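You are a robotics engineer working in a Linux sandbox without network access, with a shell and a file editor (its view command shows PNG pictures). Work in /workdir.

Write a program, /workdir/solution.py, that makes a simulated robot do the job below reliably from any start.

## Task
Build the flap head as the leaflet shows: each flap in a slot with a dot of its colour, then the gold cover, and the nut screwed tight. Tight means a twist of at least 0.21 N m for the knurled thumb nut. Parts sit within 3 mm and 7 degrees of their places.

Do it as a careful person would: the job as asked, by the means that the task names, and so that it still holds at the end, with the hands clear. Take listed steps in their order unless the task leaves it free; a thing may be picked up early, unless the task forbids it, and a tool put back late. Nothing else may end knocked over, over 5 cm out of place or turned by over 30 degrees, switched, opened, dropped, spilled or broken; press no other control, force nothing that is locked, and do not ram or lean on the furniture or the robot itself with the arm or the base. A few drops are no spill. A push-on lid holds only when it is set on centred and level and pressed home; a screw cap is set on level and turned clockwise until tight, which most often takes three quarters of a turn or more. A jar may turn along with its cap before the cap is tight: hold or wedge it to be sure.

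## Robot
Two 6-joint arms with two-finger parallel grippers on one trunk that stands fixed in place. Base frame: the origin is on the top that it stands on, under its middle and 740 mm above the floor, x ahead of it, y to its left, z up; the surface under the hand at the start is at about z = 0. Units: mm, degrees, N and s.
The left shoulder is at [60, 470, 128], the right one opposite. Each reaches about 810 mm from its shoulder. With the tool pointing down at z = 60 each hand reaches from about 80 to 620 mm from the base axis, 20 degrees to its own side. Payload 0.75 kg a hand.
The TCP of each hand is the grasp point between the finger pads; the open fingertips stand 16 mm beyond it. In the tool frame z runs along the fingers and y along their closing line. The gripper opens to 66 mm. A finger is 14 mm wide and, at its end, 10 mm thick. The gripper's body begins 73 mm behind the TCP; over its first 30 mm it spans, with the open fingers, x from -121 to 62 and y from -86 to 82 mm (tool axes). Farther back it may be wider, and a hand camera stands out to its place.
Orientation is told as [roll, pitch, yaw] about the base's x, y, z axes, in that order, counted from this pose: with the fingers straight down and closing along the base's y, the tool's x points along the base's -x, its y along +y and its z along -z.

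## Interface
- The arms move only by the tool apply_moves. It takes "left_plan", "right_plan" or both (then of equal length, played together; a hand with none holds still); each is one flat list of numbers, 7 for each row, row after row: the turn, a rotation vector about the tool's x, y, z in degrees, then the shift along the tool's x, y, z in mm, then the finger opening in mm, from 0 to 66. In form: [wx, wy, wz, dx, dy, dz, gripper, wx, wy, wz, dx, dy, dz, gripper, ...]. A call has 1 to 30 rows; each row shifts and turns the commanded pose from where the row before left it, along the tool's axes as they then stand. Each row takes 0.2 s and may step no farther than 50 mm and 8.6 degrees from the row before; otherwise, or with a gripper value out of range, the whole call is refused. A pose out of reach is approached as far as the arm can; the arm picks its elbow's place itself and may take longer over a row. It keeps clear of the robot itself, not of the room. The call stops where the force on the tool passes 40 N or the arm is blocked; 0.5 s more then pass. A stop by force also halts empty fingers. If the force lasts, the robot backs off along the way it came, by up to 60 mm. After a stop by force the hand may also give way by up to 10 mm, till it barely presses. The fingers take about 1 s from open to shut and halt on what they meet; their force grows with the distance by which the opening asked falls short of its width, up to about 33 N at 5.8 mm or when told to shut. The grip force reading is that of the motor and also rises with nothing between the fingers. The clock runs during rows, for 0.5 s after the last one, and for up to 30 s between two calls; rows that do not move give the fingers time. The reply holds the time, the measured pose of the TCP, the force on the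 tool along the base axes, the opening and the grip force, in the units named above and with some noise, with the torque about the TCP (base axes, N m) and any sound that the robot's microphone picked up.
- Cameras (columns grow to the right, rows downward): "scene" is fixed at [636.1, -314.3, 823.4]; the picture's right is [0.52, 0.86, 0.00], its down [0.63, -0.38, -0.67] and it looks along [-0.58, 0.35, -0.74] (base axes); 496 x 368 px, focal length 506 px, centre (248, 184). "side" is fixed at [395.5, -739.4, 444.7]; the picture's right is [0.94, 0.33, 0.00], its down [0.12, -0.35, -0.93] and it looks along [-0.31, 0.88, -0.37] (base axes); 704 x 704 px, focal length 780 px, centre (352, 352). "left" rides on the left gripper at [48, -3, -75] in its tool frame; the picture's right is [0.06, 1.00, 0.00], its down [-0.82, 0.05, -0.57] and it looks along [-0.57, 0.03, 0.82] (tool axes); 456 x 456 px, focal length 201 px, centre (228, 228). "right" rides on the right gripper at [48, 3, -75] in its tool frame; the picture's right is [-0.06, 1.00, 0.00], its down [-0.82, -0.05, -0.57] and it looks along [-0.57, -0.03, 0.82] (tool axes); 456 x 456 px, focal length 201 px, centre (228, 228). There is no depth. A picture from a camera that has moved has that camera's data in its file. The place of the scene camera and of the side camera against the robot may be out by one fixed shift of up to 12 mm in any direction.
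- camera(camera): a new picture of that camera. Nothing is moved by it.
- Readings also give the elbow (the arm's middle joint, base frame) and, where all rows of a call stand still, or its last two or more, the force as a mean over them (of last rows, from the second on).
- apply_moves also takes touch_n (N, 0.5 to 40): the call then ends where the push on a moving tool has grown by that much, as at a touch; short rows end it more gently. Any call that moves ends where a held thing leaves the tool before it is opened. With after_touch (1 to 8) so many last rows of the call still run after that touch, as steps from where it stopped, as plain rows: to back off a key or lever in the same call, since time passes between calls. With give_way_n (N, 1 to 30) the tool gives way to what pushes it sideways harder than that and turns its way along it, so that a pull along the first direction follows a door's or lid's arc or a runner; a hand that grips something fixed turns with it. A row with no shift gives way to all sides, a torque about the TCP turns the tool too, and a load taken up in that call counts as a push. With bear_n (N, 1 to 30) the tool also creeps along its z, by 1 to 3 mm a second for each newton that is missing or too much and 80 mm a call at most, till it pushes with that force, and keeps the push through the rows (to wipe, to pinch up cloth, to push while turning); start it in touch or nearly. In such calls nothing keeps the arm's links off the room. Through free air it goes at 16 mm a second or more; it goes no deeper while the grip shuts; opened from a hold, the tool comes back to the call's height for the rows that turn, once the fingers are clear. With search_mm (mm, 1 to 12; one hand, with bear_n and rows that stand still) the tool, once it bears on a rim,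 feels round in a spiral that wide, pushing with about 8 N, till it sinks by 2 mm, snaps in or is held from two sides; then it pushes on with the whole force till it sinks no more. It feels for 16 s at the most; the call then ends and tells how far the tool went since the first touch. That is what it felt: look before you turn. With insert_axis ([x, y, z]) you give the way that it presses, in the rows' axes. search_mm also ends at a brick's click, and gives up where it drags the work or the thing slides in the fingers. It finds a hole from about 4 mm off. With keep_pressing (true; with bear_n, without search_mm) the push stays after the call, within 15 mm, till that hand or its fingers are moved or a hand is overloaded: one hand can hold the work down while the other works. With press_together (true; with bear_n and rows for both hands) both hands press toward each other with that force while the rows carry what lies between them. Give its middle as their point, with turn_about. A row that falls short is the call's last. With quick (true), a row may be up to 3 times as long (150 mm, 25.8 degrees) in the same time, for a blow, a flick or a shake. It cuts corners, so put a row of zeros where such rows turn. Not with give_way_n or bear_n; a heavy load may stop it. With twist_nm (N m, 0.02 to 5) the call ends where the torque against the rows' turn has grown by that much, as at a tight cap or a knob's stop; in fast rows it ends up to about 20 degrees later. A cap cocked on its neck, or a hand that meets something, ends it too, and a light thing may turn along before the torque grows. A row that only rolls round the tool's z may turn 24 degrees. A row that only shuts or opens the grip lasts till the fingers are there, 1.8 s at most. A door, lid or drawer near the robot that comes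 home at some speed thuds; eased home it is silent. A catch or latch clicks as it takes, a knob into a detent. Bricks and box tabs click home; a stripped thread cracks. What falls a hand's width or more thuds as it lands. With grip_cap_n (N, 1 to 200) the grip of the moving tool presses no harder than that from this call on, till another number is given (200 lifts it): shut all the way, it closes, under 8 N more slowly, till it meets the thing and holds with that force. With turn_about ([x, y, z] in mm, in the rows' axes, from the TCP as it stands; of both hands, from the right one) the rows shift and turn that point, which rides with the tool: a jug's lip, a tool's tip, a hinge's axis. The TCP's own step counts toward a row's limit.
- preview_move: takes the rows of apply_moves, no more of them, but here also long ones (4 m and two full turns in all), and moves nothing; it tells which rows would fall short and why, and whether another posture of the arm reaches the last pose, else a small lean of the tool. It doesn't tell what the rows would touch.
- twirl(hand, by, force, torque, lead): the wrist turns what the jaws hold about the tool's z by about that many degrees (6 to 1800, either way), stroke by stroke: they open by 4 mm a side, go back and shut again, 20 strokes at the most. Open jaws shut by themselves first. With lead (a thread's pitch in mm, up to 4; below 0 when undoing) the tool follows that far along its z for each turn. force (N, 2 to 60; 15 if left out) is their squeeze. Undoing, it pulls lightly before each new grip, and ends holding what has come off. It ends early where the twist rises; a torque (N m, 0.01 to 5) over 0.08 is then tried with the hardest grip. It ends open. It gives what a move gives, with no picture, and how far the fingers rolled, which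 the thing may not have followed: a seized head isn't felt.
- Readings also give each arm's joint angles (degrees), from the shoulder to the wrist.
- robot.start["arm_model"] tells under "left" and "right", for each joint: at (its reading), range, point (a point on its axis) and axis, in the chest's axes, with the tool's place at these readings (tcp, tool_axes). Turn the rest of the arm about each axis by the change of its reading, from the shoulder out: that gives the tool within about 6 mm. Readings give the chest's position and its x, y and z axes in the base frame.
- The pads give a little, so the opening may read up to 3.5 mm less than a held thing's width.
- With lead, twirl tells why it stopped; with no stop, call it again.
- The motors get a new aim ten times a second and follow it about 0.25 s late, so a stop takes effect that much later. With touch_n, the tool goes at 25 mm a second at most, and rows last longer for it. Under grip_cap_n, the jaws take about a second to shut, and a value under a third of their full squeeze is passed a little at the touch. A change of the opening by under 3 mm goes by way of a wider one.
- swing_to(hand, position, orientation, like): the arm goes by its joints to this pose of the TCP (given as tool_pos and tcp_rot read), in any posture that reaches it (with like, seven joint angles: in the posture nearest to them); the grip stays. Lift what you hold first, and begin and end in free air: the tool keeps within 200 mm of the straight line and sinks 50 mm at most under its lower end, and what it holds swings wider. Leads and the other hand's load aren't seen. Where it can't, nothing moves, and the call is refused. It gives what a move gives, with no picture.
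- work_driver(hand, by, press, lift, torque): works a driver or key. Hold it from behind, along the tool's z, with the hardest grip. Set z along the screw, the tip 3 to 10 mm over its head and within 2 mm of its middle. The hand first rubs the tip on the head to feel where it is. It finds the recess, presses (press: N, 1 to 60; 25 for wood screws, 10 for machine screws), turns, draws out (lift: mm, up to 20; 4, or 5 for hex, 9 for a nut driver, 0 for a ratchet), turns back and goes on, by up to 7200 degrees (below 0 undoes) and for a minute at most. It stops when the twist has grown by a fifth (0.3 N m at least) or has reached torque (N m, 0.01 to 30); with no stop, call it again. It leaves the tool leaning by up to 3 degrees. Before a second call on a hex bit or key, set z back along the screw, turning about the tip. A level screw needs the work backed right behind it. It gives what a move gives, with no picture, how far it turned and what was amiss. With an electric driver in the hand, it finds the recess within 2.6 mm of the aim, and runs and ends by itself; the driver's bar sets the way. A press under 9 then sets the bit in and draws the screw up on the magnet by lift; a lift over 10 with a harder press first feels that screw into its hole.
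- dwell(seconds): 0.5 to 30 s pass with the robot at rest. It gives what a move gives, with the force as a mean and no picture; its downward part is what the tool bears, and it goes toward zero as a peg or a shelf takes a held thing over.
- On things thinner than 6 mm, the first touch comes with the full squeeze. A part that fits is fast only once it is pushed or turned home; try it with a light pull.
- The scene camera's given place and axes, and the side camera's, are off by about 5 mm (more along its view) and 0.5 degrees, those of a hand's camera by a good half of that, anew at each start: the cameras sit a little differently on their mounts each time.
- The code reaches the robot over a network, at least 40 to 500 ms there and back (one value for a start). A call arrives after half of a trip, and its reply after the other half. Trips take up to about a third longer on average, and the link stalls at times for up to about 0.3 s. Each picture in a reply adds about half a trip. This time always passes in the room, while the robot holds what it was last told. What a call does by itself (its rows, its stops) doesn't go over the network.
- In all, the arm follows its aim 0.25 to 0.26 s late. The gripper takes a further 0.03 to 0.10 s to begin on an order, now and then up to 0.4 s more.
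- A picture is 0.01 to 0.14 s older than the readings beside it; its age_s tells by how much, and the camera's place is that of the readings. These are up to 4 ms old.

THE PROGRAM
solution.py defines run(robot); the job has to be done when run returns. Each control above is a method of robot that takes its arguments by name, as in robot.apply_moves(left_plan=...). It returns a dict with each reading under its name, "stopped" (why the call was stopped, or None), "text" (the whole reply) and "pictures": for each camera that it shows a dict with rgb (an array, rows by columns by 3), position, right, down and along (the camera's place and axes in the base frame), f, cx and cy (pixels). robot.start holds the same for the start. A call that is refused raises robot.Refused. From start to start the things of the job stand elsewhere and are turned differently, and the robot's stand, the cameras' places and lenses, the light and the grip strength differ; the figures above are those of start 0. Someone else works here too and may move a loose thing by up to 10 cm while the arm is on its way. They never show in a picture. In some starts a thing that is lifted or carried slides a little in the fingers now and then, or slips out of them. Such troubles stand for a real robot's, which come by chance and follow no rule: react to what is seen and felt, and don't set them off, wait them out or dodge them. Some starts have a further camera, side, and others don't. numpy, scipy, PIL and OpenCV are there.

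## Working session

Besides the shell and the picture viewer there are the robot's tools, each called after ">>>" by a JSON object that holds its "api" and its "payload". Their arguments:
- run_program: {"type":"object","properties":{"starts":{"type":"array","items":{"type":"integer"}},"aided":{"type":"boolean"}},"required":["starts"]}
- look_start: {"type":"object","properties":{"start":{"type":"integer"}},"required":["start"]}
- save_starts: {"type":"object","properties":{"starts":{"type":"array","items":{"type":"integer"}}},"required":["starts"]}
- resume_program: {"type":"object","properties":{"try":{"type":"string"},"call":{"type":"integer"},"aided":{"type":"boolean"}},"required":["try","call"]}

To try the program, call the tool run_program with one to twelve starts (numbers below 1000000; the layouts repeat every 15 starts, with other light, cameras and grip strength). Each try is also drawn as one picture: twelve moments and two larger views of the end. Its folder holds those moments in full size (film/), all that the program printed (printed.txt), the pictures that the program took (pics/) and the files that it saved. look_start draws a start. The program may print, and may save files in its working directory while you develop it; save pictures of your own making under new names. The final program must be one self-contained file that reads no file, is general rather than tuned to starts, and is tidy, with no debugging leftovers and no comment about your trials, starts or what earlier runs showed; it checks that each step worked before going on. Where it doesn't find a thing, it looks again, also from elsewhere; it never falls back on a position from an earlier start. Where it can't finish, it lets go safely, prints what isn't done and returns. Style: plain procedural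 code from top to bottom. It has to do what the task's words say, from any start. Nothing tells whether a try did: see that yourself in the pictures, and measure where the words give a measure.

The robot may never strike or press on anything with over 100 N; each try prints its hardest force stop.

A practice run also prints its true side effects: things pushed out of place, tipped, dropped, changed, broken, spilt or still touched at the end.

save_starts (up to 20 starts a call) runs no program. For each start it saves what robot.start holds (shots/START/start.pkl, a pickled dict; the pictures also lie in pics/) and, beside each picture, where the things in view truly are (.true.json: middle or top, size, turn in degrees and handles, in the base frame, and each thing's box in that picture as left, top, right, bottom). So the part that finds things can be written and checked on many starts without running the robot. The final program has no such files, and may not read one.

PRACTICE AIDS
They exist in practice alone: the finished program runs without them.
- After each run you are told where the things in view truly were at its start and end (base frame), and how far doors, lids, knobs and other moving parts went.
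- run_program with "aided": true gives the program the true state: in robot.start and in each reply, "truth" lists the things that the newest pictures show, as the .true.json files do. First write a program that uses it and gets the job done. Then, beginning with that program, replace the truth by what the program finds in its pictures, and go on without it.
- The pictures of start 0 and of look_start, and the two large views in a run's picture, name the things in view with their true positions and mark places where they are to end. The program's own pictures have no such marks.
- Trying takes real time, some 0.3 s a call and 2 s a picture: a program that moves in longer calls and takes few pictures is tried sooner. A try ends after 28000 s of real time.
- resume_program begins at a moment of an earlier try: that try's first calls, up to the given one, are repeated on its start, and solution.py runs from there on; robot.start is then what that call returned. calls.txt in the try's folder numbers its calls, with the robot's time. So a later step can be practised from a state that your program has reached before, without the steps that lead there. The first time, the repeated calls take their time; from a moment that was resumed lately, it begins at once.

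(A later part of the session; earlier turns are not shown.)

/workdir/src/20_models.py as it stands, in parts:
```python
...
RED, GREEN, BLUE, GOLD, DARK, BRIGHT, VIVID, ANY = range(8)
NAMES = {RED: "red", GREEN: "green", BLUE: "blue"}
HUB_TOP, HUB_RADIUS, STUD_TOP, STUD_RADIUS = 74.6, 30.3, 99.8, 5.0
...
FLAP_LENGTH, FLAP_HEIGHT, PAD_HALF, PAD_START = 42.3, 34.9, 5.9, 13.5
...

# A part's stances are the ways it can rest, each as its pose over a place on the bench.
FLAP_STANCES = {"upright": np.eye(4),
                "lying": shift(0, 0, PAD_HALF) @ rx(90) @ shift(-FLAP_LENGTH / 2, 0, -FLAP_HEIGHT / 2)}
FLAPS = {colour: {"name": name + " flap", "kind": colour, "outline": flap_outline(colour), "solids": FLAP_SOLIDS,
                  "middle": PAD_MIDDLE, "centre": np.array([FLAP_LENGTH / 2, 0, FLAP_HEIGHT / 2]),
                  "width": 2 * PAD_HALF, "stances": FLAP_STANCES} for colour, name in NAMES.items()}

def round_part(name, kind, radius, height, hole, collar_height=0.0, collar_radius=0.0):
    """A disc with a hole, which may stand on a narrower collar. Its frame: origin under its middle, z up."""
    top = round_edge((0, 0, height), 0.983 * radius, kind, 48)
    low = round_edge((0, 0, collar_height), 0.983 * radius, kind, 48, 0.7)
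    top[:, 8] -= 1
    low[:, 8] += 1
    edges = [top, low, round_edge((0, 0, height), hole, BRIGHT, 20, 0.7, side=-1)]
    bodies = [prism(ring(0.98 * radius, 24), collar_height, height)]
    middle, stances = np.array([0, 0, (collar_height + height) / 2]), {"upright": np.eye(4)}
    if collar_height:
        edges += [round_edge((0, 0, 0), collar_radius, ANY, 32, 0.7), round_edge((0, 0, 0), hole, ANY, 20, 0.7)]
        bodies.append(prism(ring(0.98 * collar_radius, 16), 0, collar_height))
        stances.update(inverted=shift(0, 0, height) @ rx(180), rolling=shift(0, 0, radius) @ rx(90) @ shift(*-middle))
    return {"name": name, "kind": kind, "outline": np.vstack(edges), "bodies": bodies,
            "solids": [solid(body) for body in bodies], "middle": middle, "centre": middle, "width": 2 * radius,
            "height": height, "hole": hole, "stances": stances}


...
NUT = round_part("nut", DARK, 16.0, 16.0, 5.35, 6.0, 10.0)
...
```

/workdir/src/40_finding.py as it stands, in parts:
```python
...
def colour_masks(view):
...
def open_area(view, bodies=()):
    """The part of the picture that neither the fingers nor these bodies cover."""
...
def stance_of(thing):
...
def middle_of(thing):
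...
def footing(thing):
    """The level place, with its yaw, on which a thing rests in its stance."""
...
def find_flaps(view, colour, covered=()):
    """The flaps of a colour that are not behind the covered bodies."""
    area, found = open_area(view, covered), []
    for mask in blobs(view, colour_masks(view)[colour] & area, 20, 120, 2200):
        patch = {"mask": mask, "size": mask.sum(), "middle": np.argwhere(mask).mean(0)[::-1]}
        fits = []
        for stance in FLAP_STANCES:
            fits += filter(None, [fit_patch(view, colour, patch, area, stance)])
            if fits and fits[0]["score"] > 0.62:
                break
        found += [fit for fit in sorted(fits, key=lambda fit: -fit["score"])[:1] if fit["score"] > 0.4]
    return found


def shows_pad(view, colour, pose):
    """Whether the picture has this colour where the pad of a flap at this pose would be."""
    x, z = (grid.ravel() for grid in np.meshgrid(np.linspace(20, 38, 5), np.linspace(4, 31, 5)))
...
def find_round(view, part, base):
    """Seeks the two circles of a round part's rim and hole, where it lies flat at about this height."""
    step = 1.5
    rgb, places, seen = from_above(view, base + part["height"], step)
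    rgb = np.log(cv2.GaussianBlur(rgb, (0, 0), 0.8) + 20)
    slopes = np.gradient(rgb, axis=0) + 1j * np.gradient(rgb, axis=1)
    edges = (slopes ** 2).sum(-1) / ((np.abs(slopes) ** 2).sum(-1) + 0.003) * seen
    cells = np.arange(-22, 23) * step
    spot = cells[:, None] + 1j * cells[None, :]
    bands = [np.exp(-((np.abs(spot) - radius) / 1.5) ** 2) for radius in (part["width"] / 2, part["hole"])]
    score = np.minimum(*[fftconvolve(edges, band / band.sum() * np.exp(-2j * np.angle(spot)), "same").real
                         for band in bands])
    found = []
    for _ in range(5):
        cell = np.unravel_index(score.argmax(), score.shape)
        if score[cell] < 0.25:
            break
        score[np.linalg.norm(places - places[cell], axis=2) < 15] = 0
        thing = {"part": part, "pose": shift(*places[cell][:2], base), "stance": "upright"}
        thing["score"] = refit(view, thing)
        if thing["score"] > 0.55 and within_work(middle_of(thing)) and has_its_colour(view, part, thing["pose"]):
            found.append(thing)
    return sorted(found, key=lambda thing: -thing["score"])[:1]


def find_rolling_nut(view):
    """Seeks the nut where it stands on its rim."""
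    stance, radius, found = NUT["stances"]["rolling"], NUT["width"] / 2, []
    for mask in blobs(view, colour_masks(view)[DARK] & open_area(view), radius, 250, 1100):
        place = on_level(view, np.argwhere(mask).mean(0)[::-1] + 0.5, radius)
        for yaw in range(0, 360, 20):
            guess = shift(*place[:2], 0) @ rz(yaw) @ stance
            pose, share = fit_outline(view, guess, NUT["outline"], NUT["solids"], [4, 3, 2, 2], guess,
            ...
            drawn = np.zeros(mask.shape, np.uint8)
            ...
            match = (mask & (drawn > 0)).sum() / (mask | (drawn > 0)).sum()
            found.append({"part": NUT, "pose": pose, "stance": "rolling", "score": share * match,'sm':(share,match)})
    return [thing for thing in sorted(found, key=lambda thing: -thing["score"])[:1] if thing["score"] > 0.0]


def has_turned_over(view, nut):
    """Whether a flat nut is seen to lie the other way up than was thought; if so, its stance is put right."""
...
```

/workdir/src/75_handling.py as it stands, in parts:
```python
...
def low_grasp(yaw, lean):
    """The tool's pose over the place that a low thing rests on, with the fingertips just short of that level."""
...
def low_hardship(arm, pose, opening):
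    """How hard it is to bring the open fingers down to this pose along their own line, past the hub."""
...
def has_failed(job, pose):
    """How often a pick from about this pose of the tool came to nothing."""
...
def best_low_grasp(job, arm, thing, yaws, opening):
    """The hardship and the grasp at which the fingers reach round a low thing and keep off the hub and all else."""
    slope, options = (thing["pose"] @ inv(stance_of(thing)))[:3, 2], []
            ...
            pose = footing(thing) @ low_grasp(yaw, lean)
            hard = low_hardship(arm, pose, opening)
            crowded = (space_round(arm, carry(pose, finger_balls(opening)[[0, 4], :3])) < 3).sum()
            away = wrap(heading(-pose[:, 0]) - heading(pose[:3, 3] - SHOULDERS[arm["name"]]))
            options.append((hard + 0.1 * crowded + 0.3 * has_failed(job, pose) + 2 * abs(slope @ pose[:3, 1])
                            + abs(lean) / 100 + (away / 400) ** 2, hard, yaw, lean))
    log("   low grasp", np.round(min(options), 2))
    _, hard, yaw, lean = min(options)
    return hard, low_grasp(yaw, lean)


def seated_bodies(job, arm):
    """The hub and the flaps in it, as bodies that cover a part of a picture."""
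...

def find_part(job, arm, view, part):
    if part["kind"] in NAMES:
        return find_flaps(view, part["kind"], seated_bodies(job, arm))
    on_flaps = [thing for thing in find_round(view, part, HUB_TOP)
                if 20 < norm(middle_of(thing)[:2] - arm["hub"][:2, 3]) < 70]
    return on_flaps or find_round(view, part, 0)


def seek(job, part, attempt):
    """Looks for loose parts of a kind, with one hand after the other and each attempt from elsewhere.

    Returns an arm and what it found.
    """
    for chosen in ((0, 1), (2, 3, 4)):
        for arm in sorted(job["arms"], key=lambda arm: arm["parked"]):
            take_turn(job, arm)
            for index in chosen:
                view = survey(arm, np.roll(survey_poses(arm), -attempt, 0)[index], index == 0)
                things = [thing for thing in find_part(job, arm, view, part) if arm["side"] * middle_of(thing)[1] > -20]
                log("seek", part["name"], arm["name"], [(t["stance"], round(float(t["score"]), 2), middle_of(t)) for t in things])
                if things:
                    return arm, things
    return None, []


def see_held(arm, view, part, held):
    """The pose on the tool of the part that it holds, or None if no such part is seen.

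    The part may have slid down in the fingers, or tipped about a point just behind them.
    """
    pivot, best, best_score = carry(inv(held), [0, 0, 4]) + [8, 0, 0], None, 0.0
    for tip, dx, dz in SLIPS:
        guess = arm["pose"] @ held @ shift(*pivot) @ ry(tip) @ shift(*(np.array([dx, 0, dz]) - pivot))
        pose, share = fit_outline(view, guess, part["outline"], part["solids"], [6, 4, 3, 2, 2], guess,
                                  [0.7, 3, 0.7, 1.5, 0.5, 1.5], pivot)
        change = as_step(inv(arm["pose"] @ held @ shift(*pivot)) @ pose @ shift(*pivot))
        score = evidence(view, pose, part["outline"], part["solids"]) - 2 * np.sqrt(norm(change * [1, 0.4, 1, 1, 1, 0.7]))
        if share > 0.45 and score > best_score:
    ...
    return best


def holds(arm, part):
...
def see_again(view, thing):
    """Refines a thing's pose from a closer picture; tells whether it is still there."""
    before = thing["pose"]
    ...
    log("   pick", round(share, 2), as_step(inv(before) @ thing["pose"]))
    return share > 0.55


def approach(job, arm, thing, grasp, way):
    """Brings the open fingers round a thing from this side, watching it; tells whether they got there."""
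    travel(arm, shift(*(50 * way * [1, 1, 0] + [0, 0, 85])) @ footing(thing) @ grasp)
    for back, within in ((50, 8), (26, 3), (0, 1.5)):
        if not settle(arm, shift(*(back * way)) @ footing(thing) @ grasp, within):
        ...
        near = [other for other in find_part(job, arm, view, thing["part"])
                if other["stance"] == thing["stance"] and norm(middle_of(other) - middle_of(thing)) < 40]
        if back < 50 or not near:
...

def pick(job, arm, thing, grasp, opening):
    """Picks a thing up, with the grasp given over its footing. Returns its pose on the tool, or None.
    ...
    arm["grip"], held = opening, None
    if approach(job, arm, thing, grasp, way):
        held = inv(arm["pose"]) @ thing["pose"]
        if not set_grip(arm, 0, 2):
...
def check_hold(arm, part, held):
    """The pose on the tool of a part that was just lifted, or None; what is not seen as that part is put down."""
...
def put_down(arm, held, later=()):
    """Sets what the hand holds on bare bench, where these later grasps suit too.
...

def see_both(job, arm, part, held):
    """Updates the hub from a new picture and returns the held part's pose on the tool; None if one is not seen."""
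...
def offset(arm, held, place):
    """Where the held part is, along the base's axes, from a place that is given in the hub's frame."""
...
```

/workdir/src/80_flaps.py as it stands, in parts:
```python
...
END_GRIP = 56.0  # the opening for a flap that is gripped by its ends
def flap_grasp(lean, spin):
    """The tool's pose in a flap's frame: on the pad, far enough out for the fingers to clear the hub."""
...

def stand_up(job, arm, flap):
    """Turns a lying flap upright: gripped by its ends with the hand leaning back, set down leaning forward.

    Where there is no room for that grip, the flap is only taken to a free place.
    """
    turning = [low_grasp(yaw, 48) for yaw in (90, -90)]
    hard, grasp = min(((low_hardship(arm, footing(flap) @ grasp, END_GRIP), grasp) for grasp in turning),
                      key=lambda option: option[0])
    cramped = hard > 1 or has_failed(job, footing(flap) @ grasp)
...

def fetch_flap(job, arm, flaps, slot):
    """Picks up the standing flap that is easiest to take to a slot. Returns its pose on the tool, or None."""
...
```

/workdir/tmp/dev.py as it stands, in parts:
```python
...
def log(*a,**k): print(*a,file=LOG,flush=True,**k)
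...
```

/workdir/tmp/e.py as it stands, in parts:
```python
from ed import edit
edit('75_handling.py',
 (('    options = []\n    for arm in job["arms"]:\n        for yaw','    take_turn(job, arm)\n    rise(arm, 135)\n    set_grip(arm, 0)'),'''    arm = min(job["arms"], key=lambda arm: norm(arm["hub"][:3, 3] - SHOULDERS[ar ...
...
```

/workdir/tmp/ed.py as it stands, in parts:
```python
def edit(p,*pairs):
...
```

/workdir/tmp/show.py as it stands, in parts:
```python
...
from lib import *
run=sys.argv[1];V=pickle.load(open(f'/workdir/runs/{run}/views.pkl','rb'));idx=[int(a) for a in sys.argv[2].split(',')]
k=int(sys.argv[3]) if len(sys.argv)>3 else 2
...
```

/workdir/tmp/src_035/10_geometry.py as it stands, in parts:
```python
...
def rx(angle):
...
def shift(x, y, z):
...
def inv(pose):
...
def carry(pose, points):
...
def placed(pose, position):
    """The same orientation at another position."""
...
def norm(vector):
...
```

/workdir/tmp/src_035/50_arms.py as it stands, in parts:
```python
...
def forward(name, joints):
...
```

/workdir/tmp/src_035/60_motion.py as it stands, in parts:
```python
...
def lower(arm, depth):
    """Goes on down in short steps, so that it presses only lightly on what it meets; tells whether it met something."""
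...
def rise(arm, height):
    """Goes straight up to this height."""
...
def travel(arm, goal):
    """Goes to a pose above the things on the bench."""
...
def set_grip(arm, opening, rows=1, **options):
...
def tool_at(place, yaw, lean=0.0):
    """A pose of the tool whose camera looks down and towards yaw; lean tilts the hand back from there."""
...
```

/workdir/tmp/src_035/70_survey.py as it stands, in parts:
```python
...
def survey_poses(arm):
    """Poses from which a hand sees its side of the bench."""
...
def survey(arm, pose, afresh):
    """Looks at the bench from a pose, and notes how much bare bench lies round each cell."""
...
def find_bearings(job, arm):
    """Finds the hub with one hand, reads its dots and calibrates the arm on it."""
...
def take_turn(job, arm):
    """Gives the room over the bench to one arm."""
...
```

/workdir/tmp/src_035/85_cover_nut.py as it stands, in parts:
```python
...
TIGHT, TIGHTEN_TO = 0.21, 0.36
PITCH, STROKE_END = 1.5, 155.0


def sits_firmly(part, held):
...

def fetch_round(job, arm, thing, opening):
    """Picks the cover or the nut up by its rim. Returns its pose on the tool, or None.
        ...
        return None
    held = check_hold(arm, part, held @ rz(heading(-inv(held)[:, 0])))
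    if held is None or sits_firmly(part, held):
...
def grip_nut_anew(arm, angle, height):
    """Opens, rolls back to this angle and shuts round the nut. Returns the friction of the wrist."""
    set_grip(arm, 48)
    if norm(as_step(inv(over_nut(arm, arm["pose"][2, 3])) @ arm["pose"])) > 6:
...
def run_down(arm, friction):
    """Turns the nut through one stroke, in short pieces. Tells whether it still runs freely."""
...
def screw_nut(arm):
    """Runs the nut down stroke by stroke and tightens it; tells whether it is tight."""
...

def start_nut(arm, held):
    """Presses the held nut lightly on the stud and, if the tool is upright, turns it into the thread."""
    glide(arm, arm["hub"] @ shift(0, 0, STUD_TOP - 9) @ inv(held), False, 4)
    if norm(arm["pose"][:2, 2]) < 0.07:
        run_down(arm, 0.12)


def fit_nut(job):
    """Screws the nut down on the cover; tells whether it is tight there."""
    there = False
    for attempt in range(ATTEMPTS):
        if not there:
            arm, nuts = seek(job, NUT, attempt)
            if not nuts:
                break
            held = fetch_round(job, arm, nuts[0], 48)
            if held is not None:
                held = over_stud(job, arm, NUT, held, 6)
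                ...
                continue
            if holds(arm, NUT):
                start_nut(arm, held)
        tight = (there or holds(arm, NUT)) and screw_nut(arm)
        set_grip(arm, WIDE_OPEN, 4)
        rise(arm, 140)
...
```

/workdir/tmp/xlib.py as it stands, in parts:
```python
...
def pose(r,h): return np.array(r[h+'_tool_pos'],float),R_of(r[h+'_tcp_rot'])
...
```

```bash
cd /workdir/tmp; cat > e1.py <<'E'
from ed import edit
edit('40_finding.py',
 ('''    return sorted(found, key=lambda thing: -thing["score"])[:1]


def find_rolling_nut(view):
    """Seeks the nut where it stands on its rim."""''','''    return found


def find_rolling_nut(view, covered):
    """Seeks the nut where it stands on its rim and is not behind the covered bodies."""'''),
 ('''colour_masks(view)[DARK] & open_area(view), radius''','''colour_masks(view)[DARK] & open_area(view, covered), radius'''),
 ('''"score": share * match,'sm':(share,match)})
    return [thing for thing in sorted(found, key=lambda thing: -thing["score"])[:1] if thing["score"] > 0.0]''',
  '''"score": (share + match) / 2})
    return [thing for thing in sorted(found, key=lambda thing: -thing["score"])[:1] if thing["score"] > 0.65]'''))
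edit('20_models.py',
 ('''"width": 2 * PAD_HALF, "stances": FLAP_STANCES} for''','''"width": 2 * PAD_HALF, "stances": FLAP_STANCES, "sure": 0.4} for'''),
 ('''"hole": hole, "stances": stances}''','''"hole": hole, "stances": stances, "sure": 0.76}'''),
 ('''# A part's stances are the ways it can rest, each as its pose over a place on the bench.
''','''# A part's stances are the ways it can rest, each as its pose over a place on the bench.
# A sighting of it that scores more than "sure" ends the search.
'''))
edit('75_handling.py',
 (('def find_part(','def see_held('),'''def find_part(job, arm, view, part):
    """The loose parts of a kind that a picture shows, the likeliest first; a failed pick there counts against one."""
    if part["kind"] in NAMES:
        things = find_flaps(view, part["kind"], seated_bodies(job, arm))
    else:
        things = [thing for base, near, far in ((HUB_TOP, 20, 70), (0, 48, np.inf))
                  for thing in find_round(view, part, base) if near < norm((thing["pose"] - arm["hub"])[:2, 3]) < far]
    if part is NUT and all(thing["score"] < 0.82 for thing in things):
        things += find_rolling_nut(view, seated_bodies(job, arm))
    for thing in things:
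        thing["score"] -= 0.12 * sum(norm(pose[:3, 3] - middle_of(thing)) < 28 for pose in job["failed"])
    return sorted(things, key=lambda thing: -thing["score"])


def seek(job, part, attempt):
    """Looks for loose parts of a kind, with one hand after the other and each attempt from elsewhere.

    Returns an arm and what it found.
    """
    best_arm, best = None, []
    for chosen in ((0, 1), (2, 3, 4)):
        for arm in sorted(job["arms"], key=lambda arm: arm["parked"]):
            take_turn(job, arm)
            for index in chosen:
                view = survey(arm, np.roll(survey_poses(arm), -attempt, 0)[index], index == 0)
                things = [thing for thing in find_part(job, arm, view, part) if arm["side"] * middle_of(thing)[1] > -20]
                log("seek", part["name"], arm["name"], [(t["stance"], round(float(t["score"]), 2), middle_of(t)) for t in things])
                if things and things[0]["score"] > part["sure"]:
                    return arm, things
                if things and (not best or things[0]["score"] > best[0]["score"]):
                    best_arm, best = arm, things
    if best:
        take_turn(job, best_arm)
    return best_arm, best


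'''),
 ('''    """Refines a thing's pose from a closer picture; tells whether it is still there."""''','''    """Refines a thing's pose from a closer picture; tells whether it is still there, and in the same stance."""'''),
 ('''    return share > 0.55


def approach''','''    if thing["part"] is NUT and thing["stance"] != "rolling" and has_turned_over(view, thing):
        return False
    return share > 0.55


def approach'''),
 ('''    travel(arm, shift(*(50 * way * [1, 1, 0] + [0, 0, 85])) @ footing(thing) @ grasp)
''','''    stance = thing["stance"]
    travel(arm, shift(*(50 * way * [1, 1, 0] + [0, 0, 85])) @ footing(thing) @ grasp)
'''),
 ('''if other["stance"] == thing["stance"] and''','''if other["stance"] == thing["stance"] == stance and'''),
 ('''    if approach(job, arm, thing, grasp, way):
''','''    cramped = low and low_hardship(arm, footing(thing) @ grasp, opening) > 3
    if not cramped and approach(job, arm, thing, grasp, way):
'''),
 ('''    """The hardship and the grasp at which the fingers reach round a low thing and keep off the hub and all else."""''','''    """The grasp at which the fingers best reach round a low thing and keep off the hub and all else."""'''),
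 ('''            options.append((hard + 0.1 * crowded + 0.3 * has_failed(job, pose) + 2 * abs(slope @ pose[:3, 1])
                            + abs(lean) / 100 + (away / 400) ** 2, hard, yaw, lean))
    log("   low grasp", np.round(min(options), 2))
    _, hard, yaw, lean = min(options)
    return hard, low_grasp(yaw, lean)
''','''            options.append((low_hardship(arm, pose, opening) + 0.1 * crowded + 0.3 * has_failed(job, pose)
                            + 2 * abs(slope @ pose[:3, 1]) + abs(lean) / 100 + (away / 400) ** 2, yaw, lean))
    log("   low grasp", np.round(min(options), 2))
    return low_grasp(*min(options)[1:])
'''),
 ('''            hard = low_hardship(arm, pose, opening)
            crowded''','''            crowded'''),
 ('''def see_both(''','''def pick_to_turn(job, arm, thing, yaws, opening):
    """Picks up a thing that rests the wrong way, with the hand leaning far back at one of these yaws.

    Returns its pose on the tool, or None. Where there is no room for that grip, it is only taken to a free place.
    """
    turning = [low_grasp(yaw, 48) for yaw in yaws]
    costs = [low_hardship(arm, pose, opening) + has_failed(job, pose) for pose in footing(thing) @ turning]
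    log("TURN", thing["stance"], middle_of(thing), min(costs))
    if min(costs) < 1:
        return pick(job, arm, thing, turning[np.argmin(costs)], opening)
    held = pick(job, arm, thing, best_low_grasp(job, arm, thing, {*yaws, 0, 90, 180, 270}, opening), opening)
    if held is not None:
        put_down(arm, held @ inv(stance_of(thing)), turning[:1])
    return None


def see_both('''))
edit('80_flaps.py',
 (('def stand_up(','def fetch_flap('),'''def stand_up(job, arm, flap):
    """Turns a lying flap upright: gripped by its ends with the hand leaning back, set down leaning forward."""
    held = pick_to_turn(job, arm, flap, (90, 270), END_GRIP)
    if held is not None:
        put_down(arm, held @ shift(0, 0, FLAP_HEIGHT) @ rx(180) if held[2, 2] > 0 else held, [flap_grasp(10, 0)])


'''))
edit('85_cover_nut.py',
 (('def fetch_round(','    held = check_hold('),'''def tip_nut(job, arm, nut):
    """Gives the nut a quarter turn: from upside down onto its rim, or from its rim onto its collar."""
    rolling = nut["stance"] == "rolling"
    held = pick_to_turn(job, arm, nut, [90] if rolling else range(0, 360, 30), NUT_GRIP)
    if held is not None:
        lean, height, then = (-22, 14, 0) if rolling else (-42, NUT["width"] / 2, 48)
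        middle = placed(inv(tool_at((0, 0, 0), 0, lean)), carry(held, NUT["middle"]))
        put_down(arm, middle @ shift(0, 0, -height), [low_grasp(0, then)])


def fetch_round(job, arm, thing, opening):
    """Picks the cover or the nut up by its rim. Returns its pose on the tool, or None.

    If it rests the wrong way, has slid in the fingers or could only be taken at a slant, it is set down anew.
    """
    part, held = thing["part"], None
    if thing["stance"] == "upright":
        grasp = best_low_grasp(job, arm, thing, range(0, 360, 15), opening)
        log("FETCH", part["name"], middle_of(thing))
        held = pick(job, arm, thing, grasp, opening)
    if thing["stance"] != "upright":
        tip_nut(job, arm, thing)
    if held is None:
        return None
'''),
 ('''PITCH, STROKE_END = 1.5, 155.0
''','''PITCH, STROKE_END = 1.5, 155.0
NUT_GRIP = 48.0  # the opening round the nut
'''),
 ('set_grip(arm, 48)','set_grip(arm, NUT_GRIP)'),('nuts[0], 48)','nuts[0], NUT_GRIP)'),
 (('def start_nut(','def fit_nut('),'''def start_nut(arm, held):
    """Presses the held nut lightly on the stud and, if the tool is upright, turns it into the thread.

    Tells whether it is on the stud then; if not, it is put down.
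    """
    lower(arm, 2.5)
    if norm(arm["pose"][:2, 2]) < 0.07:
        run_down(arm, 0.12)
    miss = offset(arm, held, shift(0, 0, STUD_TOP))
    log("   started", miss)
    if miss[2] < -2 and norm(miss[:2]) < 6:
        return True
    put_down(arm, held)
    return False


'''),
 ('''            if holds(arm, NUT):
                start_nut(arm, held)
        tight = (there or holds(arm, NUT)) and screw_nut(arm)
''','''            there = holds(arm, NUT) and start_nut(arm, held)
        tight = there and screw_nut(arm)
'''))
E
python e1.py
cat > x11.py <<'E'

# practice only: turns the nut upside down (or onto its rim), then has it fetched, several times over
def build(job):
    for arm in job['arms']: find_bearings(job,arm)
    for goal in ('inverted',):
        arm,nuts=seek(job,NUT,0);thing=nuts[0]
        held=pick_to_turn(job,arm,thing,range(0,360,30),48)
        if held is None:
            arm,nuts=seek(job,NUT,0);thing=nuts[0];held=pick_to_turn(job,arm,thing,range(0,360,30),48)
        put_down(arm,placed(inv(tool_at((0,0,0),0,-42)),carry(held,NUT['middle']))@shift(0,0,-16),[low_grasp(0,48)])
        arm,nuts=seek(job,NUT,0);thing=nuts[0]
        held=pick_to_turn(job,arm,thing,[270],48)
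        if held is not None: put_down(arm,placed(inv(tool_at((0,0,0),0,-22)),carry(held,NUT['middle']))@shift(0,0,-10),[low_grasp(0,0)])
        log('=========== now recover')
        for attempt in range(8):
            arm,nuts=seek(job,NUT,attempt)
            if not nuts: break
            held=fetch_round(job,arm,nuts[0],48)
            if held is not None:
                print('GOT IT',attempt);put_down(arm,held);break
        arm,nuts=seek(job,NUT,0)
        if nuts: approach(job,arm,nuts[0],best_low_grasp(job,arm,nuts[0],range(0,360,30),48),np.array([0,0,1.]));rise(arm,125)
E
sed -i 's/^def dump().*/def dump():\n    for v in VIEWS: v["rgb"]=cv2.imencode(".jpg",v["rgb"],[1,95,cv2.IMWRITE_JPEG_SAMPLING_FACTOR,cv2.IMWRITE_JPEG_SAMPLING_FACTOR_444])[1]\n    pickle.dump(VIEWS,open("views.pkl","wb"))/' dev.py
cat >> lib.py <<'E'
def load(run):
    V=pickle.load(open(f'/workdir/runs/{run}/views.pkl','rb'))
    for v in V:
        if v['rgb'].ndim<3: v['rgb']=cv2.imdecode(v['rgb'],1)
    return V
E
sed -i "s#pickle.load(open(f'/workdir/runs/{run}/views.pkl','rb'))#load(run)#" show.py sh2.py
python -c "import cv2;print(cv2.IMWRITE_JPEG_SAMPLING_FACTOR_444)"
cd ..; tmp/build.sh tmp/dev.py tmp/x11.py
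```

```text
1118481
1969 solution.py
```

>>> {"api": "run_program", "payload": {"starts": [2,4,7,12,10,13]}}

```text
start 2: the program ran to its end; ended at 1152 s after 315 calls; force stops 1, the hardest at 61 N; side effects: none; picture: runs/036_start2/film.png
truly, at the start (base frame, mm): red abrasive flap middle [63.0, -186.0, 26.0], turned -169.0 degrees; green abrasive flap middle [135.0, -219.0, 26.0], turned -169.0 degrees; blue abrasive flap middle [0.0, -198.0, 26.0], turned -169.0 degrees; red abrasive flap middle [118.0, -129.0, 26.0], turned -169.0 degrees; green abrasive flap middle [55.0, -141.0, 26.0], turned -169.0 degrees; blue abrasive flap middle [72.0, -231.0, 26.0], turned -169.0 degrees; red abrasive flap middle [9.0, -243.0, 26.0], turned -169.0 degrees; green abrasive flap middle [-8.0, -153.0, 26.0], turned -169.0 degrees; blue abrasive flap middle [126.0, -174.0, 26.0], turned -169.0 degrees; gold cover disc middle [261.0, 134.0, 5.0], turned 55.0 degrees; knurled thumb nut middle [136.0, 215.0, 8.0], turned 60.0 degrees; sample clevis pin middle [155.0, 630.0, 38.0], turned 110.0 degrees; black pin block middle [155.0, 630.0, 9.0], turned 86.0 degrees; new element middle [215.0, -630.0, 15.0], turned 90.0 degrees
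truly, at the end (base frame, mm): red abrasive flap middle [63.0, -186.0, 26.0], turned -169.0 degrees; green abrasive flap middle [135.0, -219.0, 26.0], turned -169.0 degrees; blue abrasive flap middle [0.0, -198.0, 26.0], turned -169.0 degrees; red abrasive flap middle [118.0, -129.0, 26.0], turned -169.0 degrees; green abrasive flap middle [55.0, -141.0, 26.0], turned -169.0 degrees; blue abrasive flap middle [72.0, -231.0, 26.0], turned -169.0 degrees; red abrasive flap middle [9.0, -243.0, 26.0], turned -169.0 degrees; green abrasive flap middle [-8.0, -153.0, 26.0], turned -169.0 degrees; blue abrasive flap middle [126.0, -174.0, 26.0], turned -169.0 degrees; gold cover disc middle [261.0, 134.0, 5.0], turned 55.0 degrees; knurled thumb nut middle [138.0, 277.0, 8.0], turned 22.0 degrees; new element middle [215.0, -630.0, 15.0], turned 90.0 degrees; sample clevis pin middle [155.0, 630.0, 38.0], turned 110.0 degrees; black pin block middle [155.0, 630.0, 9.0], turned 86.0 degrees; cream flap holder middle [63.0, -186.0, 8.0], turned 101.0 degrees
GOT IT 3
Not done: 9 of the flaps, the cover, the nut.

start 4: the program ran to its end; ended at 660 s after 267 calls; force stops 0; side effects: none; picture: runs/036_start4/film.png
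truly, at the start (base frame, mm): red abrasive flap middle [101.0, -148.0, 26.0], turned -176.0 degrees; green abrasive flap middle [168.0, -190.0, 26.0], turned -176.0 degrees; blue abrasive flap middle [37.0, -152.0, 26.0], turned -176.0 degrees; red abrasive flap middle [162.0, -98.0, 26.0], turned -176.0 degrees; green abrasive flap middle [98.0, -102.0, 26.0], turned -176.0 degrees; blue abrasive flap middle [104.0, -194.0, 26.0], turned -176.0 degrees; red abrasive flap middle [40.0, -198.0, 26.0], turned -176.0 degrees; green abrasive flap middle [34.0, -106.0, 26.0], turned -176.0 degrees; blue abrasive flap middle [165.0, -144.0, 26.0], turned -176.0 degrees; gold cover disc middle [138.0, 202.0, 5.0], turned 96.0 degrees; knurled thumb nut middle [21.0, 212.0, 8.0], turned 109.0 degrees; new element middle [165.0, -580.0, 15.0], turned 90.0 degrees; cream flap holder middle [101.0, -148.0, 8.0], turned 94.0 degrees; sample clevis pin middle [105.0, 680.0, 38.0], turned 110.0 degrees
truly, at the end (base frame, mm): red abrasive flap middle [101.0, -148.0, 26.0], turned -176.0 degrees; green abrasive flap middle [168.0, -190.0, 26.0], turned -176.0 degrees; blue abrasive flap middle [37.0, -152.0, 26.0], turned -176.0 degrees; red abrasive flap middle [162.0, -98.0, 26.0], turned -176.0 degrees; green abrasive flap middle [98.0, -102.0, 26.0], turned -176.0 degrees; blue abrasive flap middle [104.0, -194.0, 26.0], turned -176.0 degrees; red abrasive flap middle [40.0, -198.0, 26.0], turned -176.0 degrees; green abrasive flap middle [34.0, -106.0, 26.0], turned -176.0 degrees; blue abrasive flap middle [165.0, -144.0, 26.0], turned -176.0 degrees; gold cover disc middle [138.0, 202.0, 5.0], turned 96.0 degrees; knurled thumb nut middle [217.0, 306.0, 8.0],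 turned -105.0 degrees; new element middle [165.0, -580.0, 15.0], turned 90.0 degrees; sample clevis pin middle [105.0, 680.0, 38.0], turned 110.0 degrees; cream flap holder middle [101.0, -148.0, 8.0], turned 94.0 degrees; black pin block middle [105.0, 680.0, 9.0], turned 86.0 degrees; clear filter bowl middle [135.0, -780.0, 92.0], turned 90.0 degrees
GOT IT 1
Not done: 9 of the flaps, the cover, the nut.

start 7: the program ran to its end; ended at 386 s after 151 calls; force stops 0; side effects: none; picture: runs/036_start7/film.png
truly, at the start (base frame, mm): red abrasive flap middle [210.0, 151.0, 26.0], turned 15.0 degrees; green abrasive flap middle [137.0, 179.0, 26.0], turned 15.0 degrees; blue abrasive flap middle [272.0, 167.0, 26.0], turned 15.0 degrees; red abrasive flap middle [160.0, 90.0, 26.0], turned 15.0 degrees; green abrasive flap middle [222.0, 107.0, 26.0], turned 15.0 degrees; blue abrasive flap middle [199.0, 196.0, 26.0], turned 15.0 degrees; red abrasive flap middle [261.0, 212.0, 26.0], turned 15.0 degrees; green abrasive flap middle [284.0, 123.0, 26.0], turned 15.0 degrees; blue abrasive flap middle [149.0, 135.0, 26.0], turned 15.0 degrees; gold cover disc middle [3.0, -255.0, 5.0], turned -103.0 degrees; knurled thumb nut middle [146.0, -251.0, 8.0], turned -79.0 degrees; cream flap holder middle [210.0, 151.0, 8.0], turned -75.0 degrees; leaflet middle [488.0, -29.0, 133.0], turned -100.0 degrees
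truly, at the end (base frame, mm): red abrasive flap middle [210.0, 151.0, 26.0], turned 15.0 degrees; green abrasive flap middle [137.0, 179.0, 26.0], turned 15.0 degrees; blue abrasive flap middle [272.0, 167.0, 26.0], turned 15.0 degrees; red abrasive flap middle [160.0, 90.0, 26.0], turned 15.0 degrees; green abrasive flap middle [222.0, 107.0, 26.0], turned 15.0 degrees; blue abrasive flap middle [199.0, 196.0, 26.0], turned 15.0 degrees; red abrasive flap middle [261.0, 212.0, 26.0], turned 15.0 degrees; green abrasive flap middle [284.0, 123.0, 26.0], turned 15.0 degrees; blue abrasive flap middle [149.0, 135.0, 26.0], turned 15.0 degrees; gold cover disc middle [3.0, -255.0, 5.0], turned -103.0 degrees; knurled thumb nut middle [191.0, -276.0, 8.0], turned 35.0 degrees; cream flap holder middle [210.0, 151.0, 8.0], turned -75.0 degrees; sample clevis pin middle [145.0, -680.0, 38.0], turned -70.0 degrees; black pin block middle [145.0, -680.0, 9.0], turned -94.0 degrees; leaflet middle [488.0, -29.0, 133.0], turned -100.0 degrees
GOT IT 1
Not done: 9 of the flaps, the cover, the nut.

start 12: the program ran to its end; ended at 549 s after 242 calls; force stops 0; side effects: none; picture: runs/036_start12/film.png
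truly, at the start (base frame, mm): red abrasive flap middle [152.0, -162.0, 26.0], turned -167.0 degrees; green abrasive flap middle [225.0, -192.0, 26.0], turned -167.0 degrees; blue abrasive flap middle [90.0, -177.0, 26.0], turned -167.0 degrees; red abrasive flap middle [204.0, -102.0, 26.0], turned -167.0 degrees; green abrasive flap middle [142.0, -117.0, 26.0], turned -167.0 degrees; blue abrasive flap middle [163.0, -207.0, 26.0], turned -167.0 degrees; red abrasive flap middle [101.0, -221.0, 26.0], turned -167.0 degrees; green abrasive flap middle [79.0, -132.0, 26.0], turned -167.0 degrees; blue abrasive flap middle [215.0, -147.0, 26.0], turned -167.0 degrees; gold cover disc middle [238.0, 241.0, 5.0], turned 113.0 degrees; knurled thumb nut middle [123.0, 239.0, 8.0], turned 85.0 degrees; sample clevis pin middle [155.0, 630.0, 38.0], turned 110.0 degrees; new element middle [215.0, -630.0, 15.0], turned 90.0 degrees; black pin block middle [155.0, 630.0, 9.0], turned 86.0 degrees
truly, at the end (base frame, mm): red abrasive flap middle [152.0, -162.0, 26.0], turned -167.0 degrees; green abrasive flap middle [225.0, -192.0, 26.0], turned -167.0 degrees; blue abrasive flap middle [90.0, -177.0, 26.0], turned -167.0 degrees; red abrasive flap middle [204.0, -102.0, 26.0], turned -167.0 degrees; green abrasive flap middle [142.0, -117.0, 26.0], turned -167.0 degrees; blue abrasive flap middle [163.0, -207.0, 26.0], turned -167.0 degrees; red abrasive flap middle [101.0, -221.0, 26.0], turned -167.0 degrees; green abrasive flap middle [79.0, -132.0, 26.0], turned -167.0 degrees; blue abrasive flap middle [215.0, -147.0, 26.0], turned -167.0 degrees; gold cover disc middle [238.0, 241.0, 5.0], turned 113.0 degrees; knurled thumb nut middle [143.0, 201.0,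 8.0], turned -28.0 degrees; new element middle [215.0, -630.0, 15.0], turned 90.0 degrees; sample clevis pin middle [155.0, 630.0, 38.0], turned 110.0 degrees; black pin block middle [155.0, 630.0, 9.0], turned 86.0 degrees; cream flap holder middle [152.0, -162.0, 8.0], turned 103.0 degrees
GOT IT 3
Not done: 9 of the flaps, the cover, the nut.

start 10: the program ran to its end; ended at 1348 s after 300 calls; force stops 1, the hardest at 44 N; side effects: none; picture: runs/036_start10/film.png
truly, at the start (base frame, mm): red abrasive flap middle [76.0, -174.0, 26.0], turned -164.0 degrees; green abrasive flap middle [150.0, -201.0, 26.0], turned -164.0 degrees; blue abrasive flap middle [15.0, -192.0, 26.0], turned -164.0 degrees; red abrasive flap middle [125.0, -113.0, 26.0], turned -164.0 degrees; green abrasive flap middle [64.0, -130.0, 26.0], turned -164.0 degrees; blue abrasive flap middle [89.0, -218.0, 26.0], turned -164.0 degrees; red abrasive flap middle [27.0, -236.0, 26.0], turned -164.0 degrees; green abrasive flap middle [2.0, -147.0, 26.0], turned -164.0 degrees; blue abrasive flap middle [138.0, -157.0, 26.0], turned -164.0 degrees; gold cover disc middle [82.0, 301.0, 5.0], turned 118.0 degrees; knurled thumb nut middle [41.0, 171.0, 8.0], turned 96.0 degrees; sample clevis pin middle [105.0, 680.0, 38.0], turned 110.0 degrees; new element middle [165.0, -580.0, 15.0], turned 90.0 degrees; black pin block middle [105.0, 680.0, 9.0], turned 86.0 degrees
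truly, at the end (base frame, mm): red abrasive flap middle [76.0, -175.0, 26.0], turned -164.0 degrees; green abrasive flap middle [150.0, -201.0, 26.0], turned -164.0 degrees; blue abrasive flap middle [15.0, -192.0, 26.0], turned -164.0 degrees; red abrasive flap middle [125.0, -113.0, 26.0], turned -164.0 degrees; green abrasive flap middle [64.0, -130.0, 26.0], turned -164.0 degrees; blue abrasive flap middle [89.0, -218.0, 26.0], turned -164.0 degrees; red abrasive flap middle [27.0, -236.0, 26.0], turned -164.0 degrees; green abrasive flap middle [2.0, -147.0, 26.0], turned -164.0 degrees; blue abrasive flap middle [138.0, -157.0, 26.0], turned -164.0 degrees; gold cover disc middle [82.0, 301.0, 5.0], turned 118.0 degrees; knurled thumb nut middle [205.0, 258.0, 8.0], turned -134.0 degrees; new element middle [165.0, -580.0, 15.0], turned 90.0 degrees; cream flap holder middle [76.0, -174.0, 8.0], turned 106.0 degrees; sample clevis pin middle [105.0, 680.0, 38.0], turned 110.0 degrees; black pin block middle [105.0, 680.0, 9.0], turned 86.0 degrees
GOT IT 3
Not done: 9 of the flaps, the cover, the nut.

start 13: the program ran to its end; ended at 1150 s after 312 calls; force stops 2, the hardest at 50 N; side effects: none; picture: runs/036_start13/film.png
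truly, at the start (base frame, mm): red abrasive flap middle [72.0, -166.0, 26.0], turned 179.0 degrees; green abrasive flap middle [135.0, -214.0, 26.0], turned 179.0 degrees; blue abrasive flap middle [8.0, -165.0, 26.0], turned 179.0 degrees; red abrasive flap middle [137.0, -122.0, 26.0], turned 179.0 degrees; green abrasive flap middle [73.0, -120.0, 26.0], turned 179.0 degrees; blue abrasive flap middle [71.0, -212.0, 26.0], turned 179.0 degrees; red abrasive flap middle [7.0, -211.0, 26.0], turned 179.0 degrees; green abrasive flap middle [9.0, -119.0, 26.0], turned 179.0 degrees; blue abrasive flap middle [136.0, -168.0, 26.0], turned 179.0 degrees; gold cover disc middle [198.0, 146.0, 5.0], turned 117.0 degrees; knurled thumb nut middle [100.0, 206.0, 8.0], turned 76.0 degrees; sample clevis pin middle [155.0, 630.0, 38.0], turned 110.0 degrees; black pin block middle [155.0, 630.0, 9.0], turned 86.0 degrees; cream flap holder middle [73.0, -166.0, 8.0], turned 89.0 degrees
truly, at the end (base frame, mm): red abrasive flap middle [72.0, -166.0, 26.0], turned 179.0 degrees; green abrasive flap middle [135.0, -214.0, 26.0], turned 179.0 degrees; blue abrasive flap middle [8.0, -165.0, 26.0], turned 179.0 degrees; red abrasive flap middle [137.0, -122.0, 26.0], turned 179.0 degrees; green abrasive flap middle [73.0, -120.0, 26.0], turned 179.0 degrees; blue abrasive flap middle [71.0, -212.0, 26.0], turned 179.0 degrees; red abrasive flap middle [7.0, -211.0, 26.0], turned 179.0 degrees; green abrasive flap middle [9.0, -119.0, 26.0], turned 179.0 degrees; blue abrasive flap middle [136.0, -168.0, 26.0], turned 179.0 degrees; gold cover disc middle [198.0, 146.0, 5.0], turned 117.0 degrees; knurled thumb nut middle [34.0, 205.0, 8.0], turned -154.0 degrees;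 new element middle [215.0, -630.0, 15.0], turned 90.0 degrees; black pin block middle [155.0, 630.0, 9.0], turned 86.0 degrees; cream flap holder middle [73.0, -166.0, 8.0], turned 89.0 degrees
GOT IT 3
Not done: 9 of the flaps, the cover, the nut.
```

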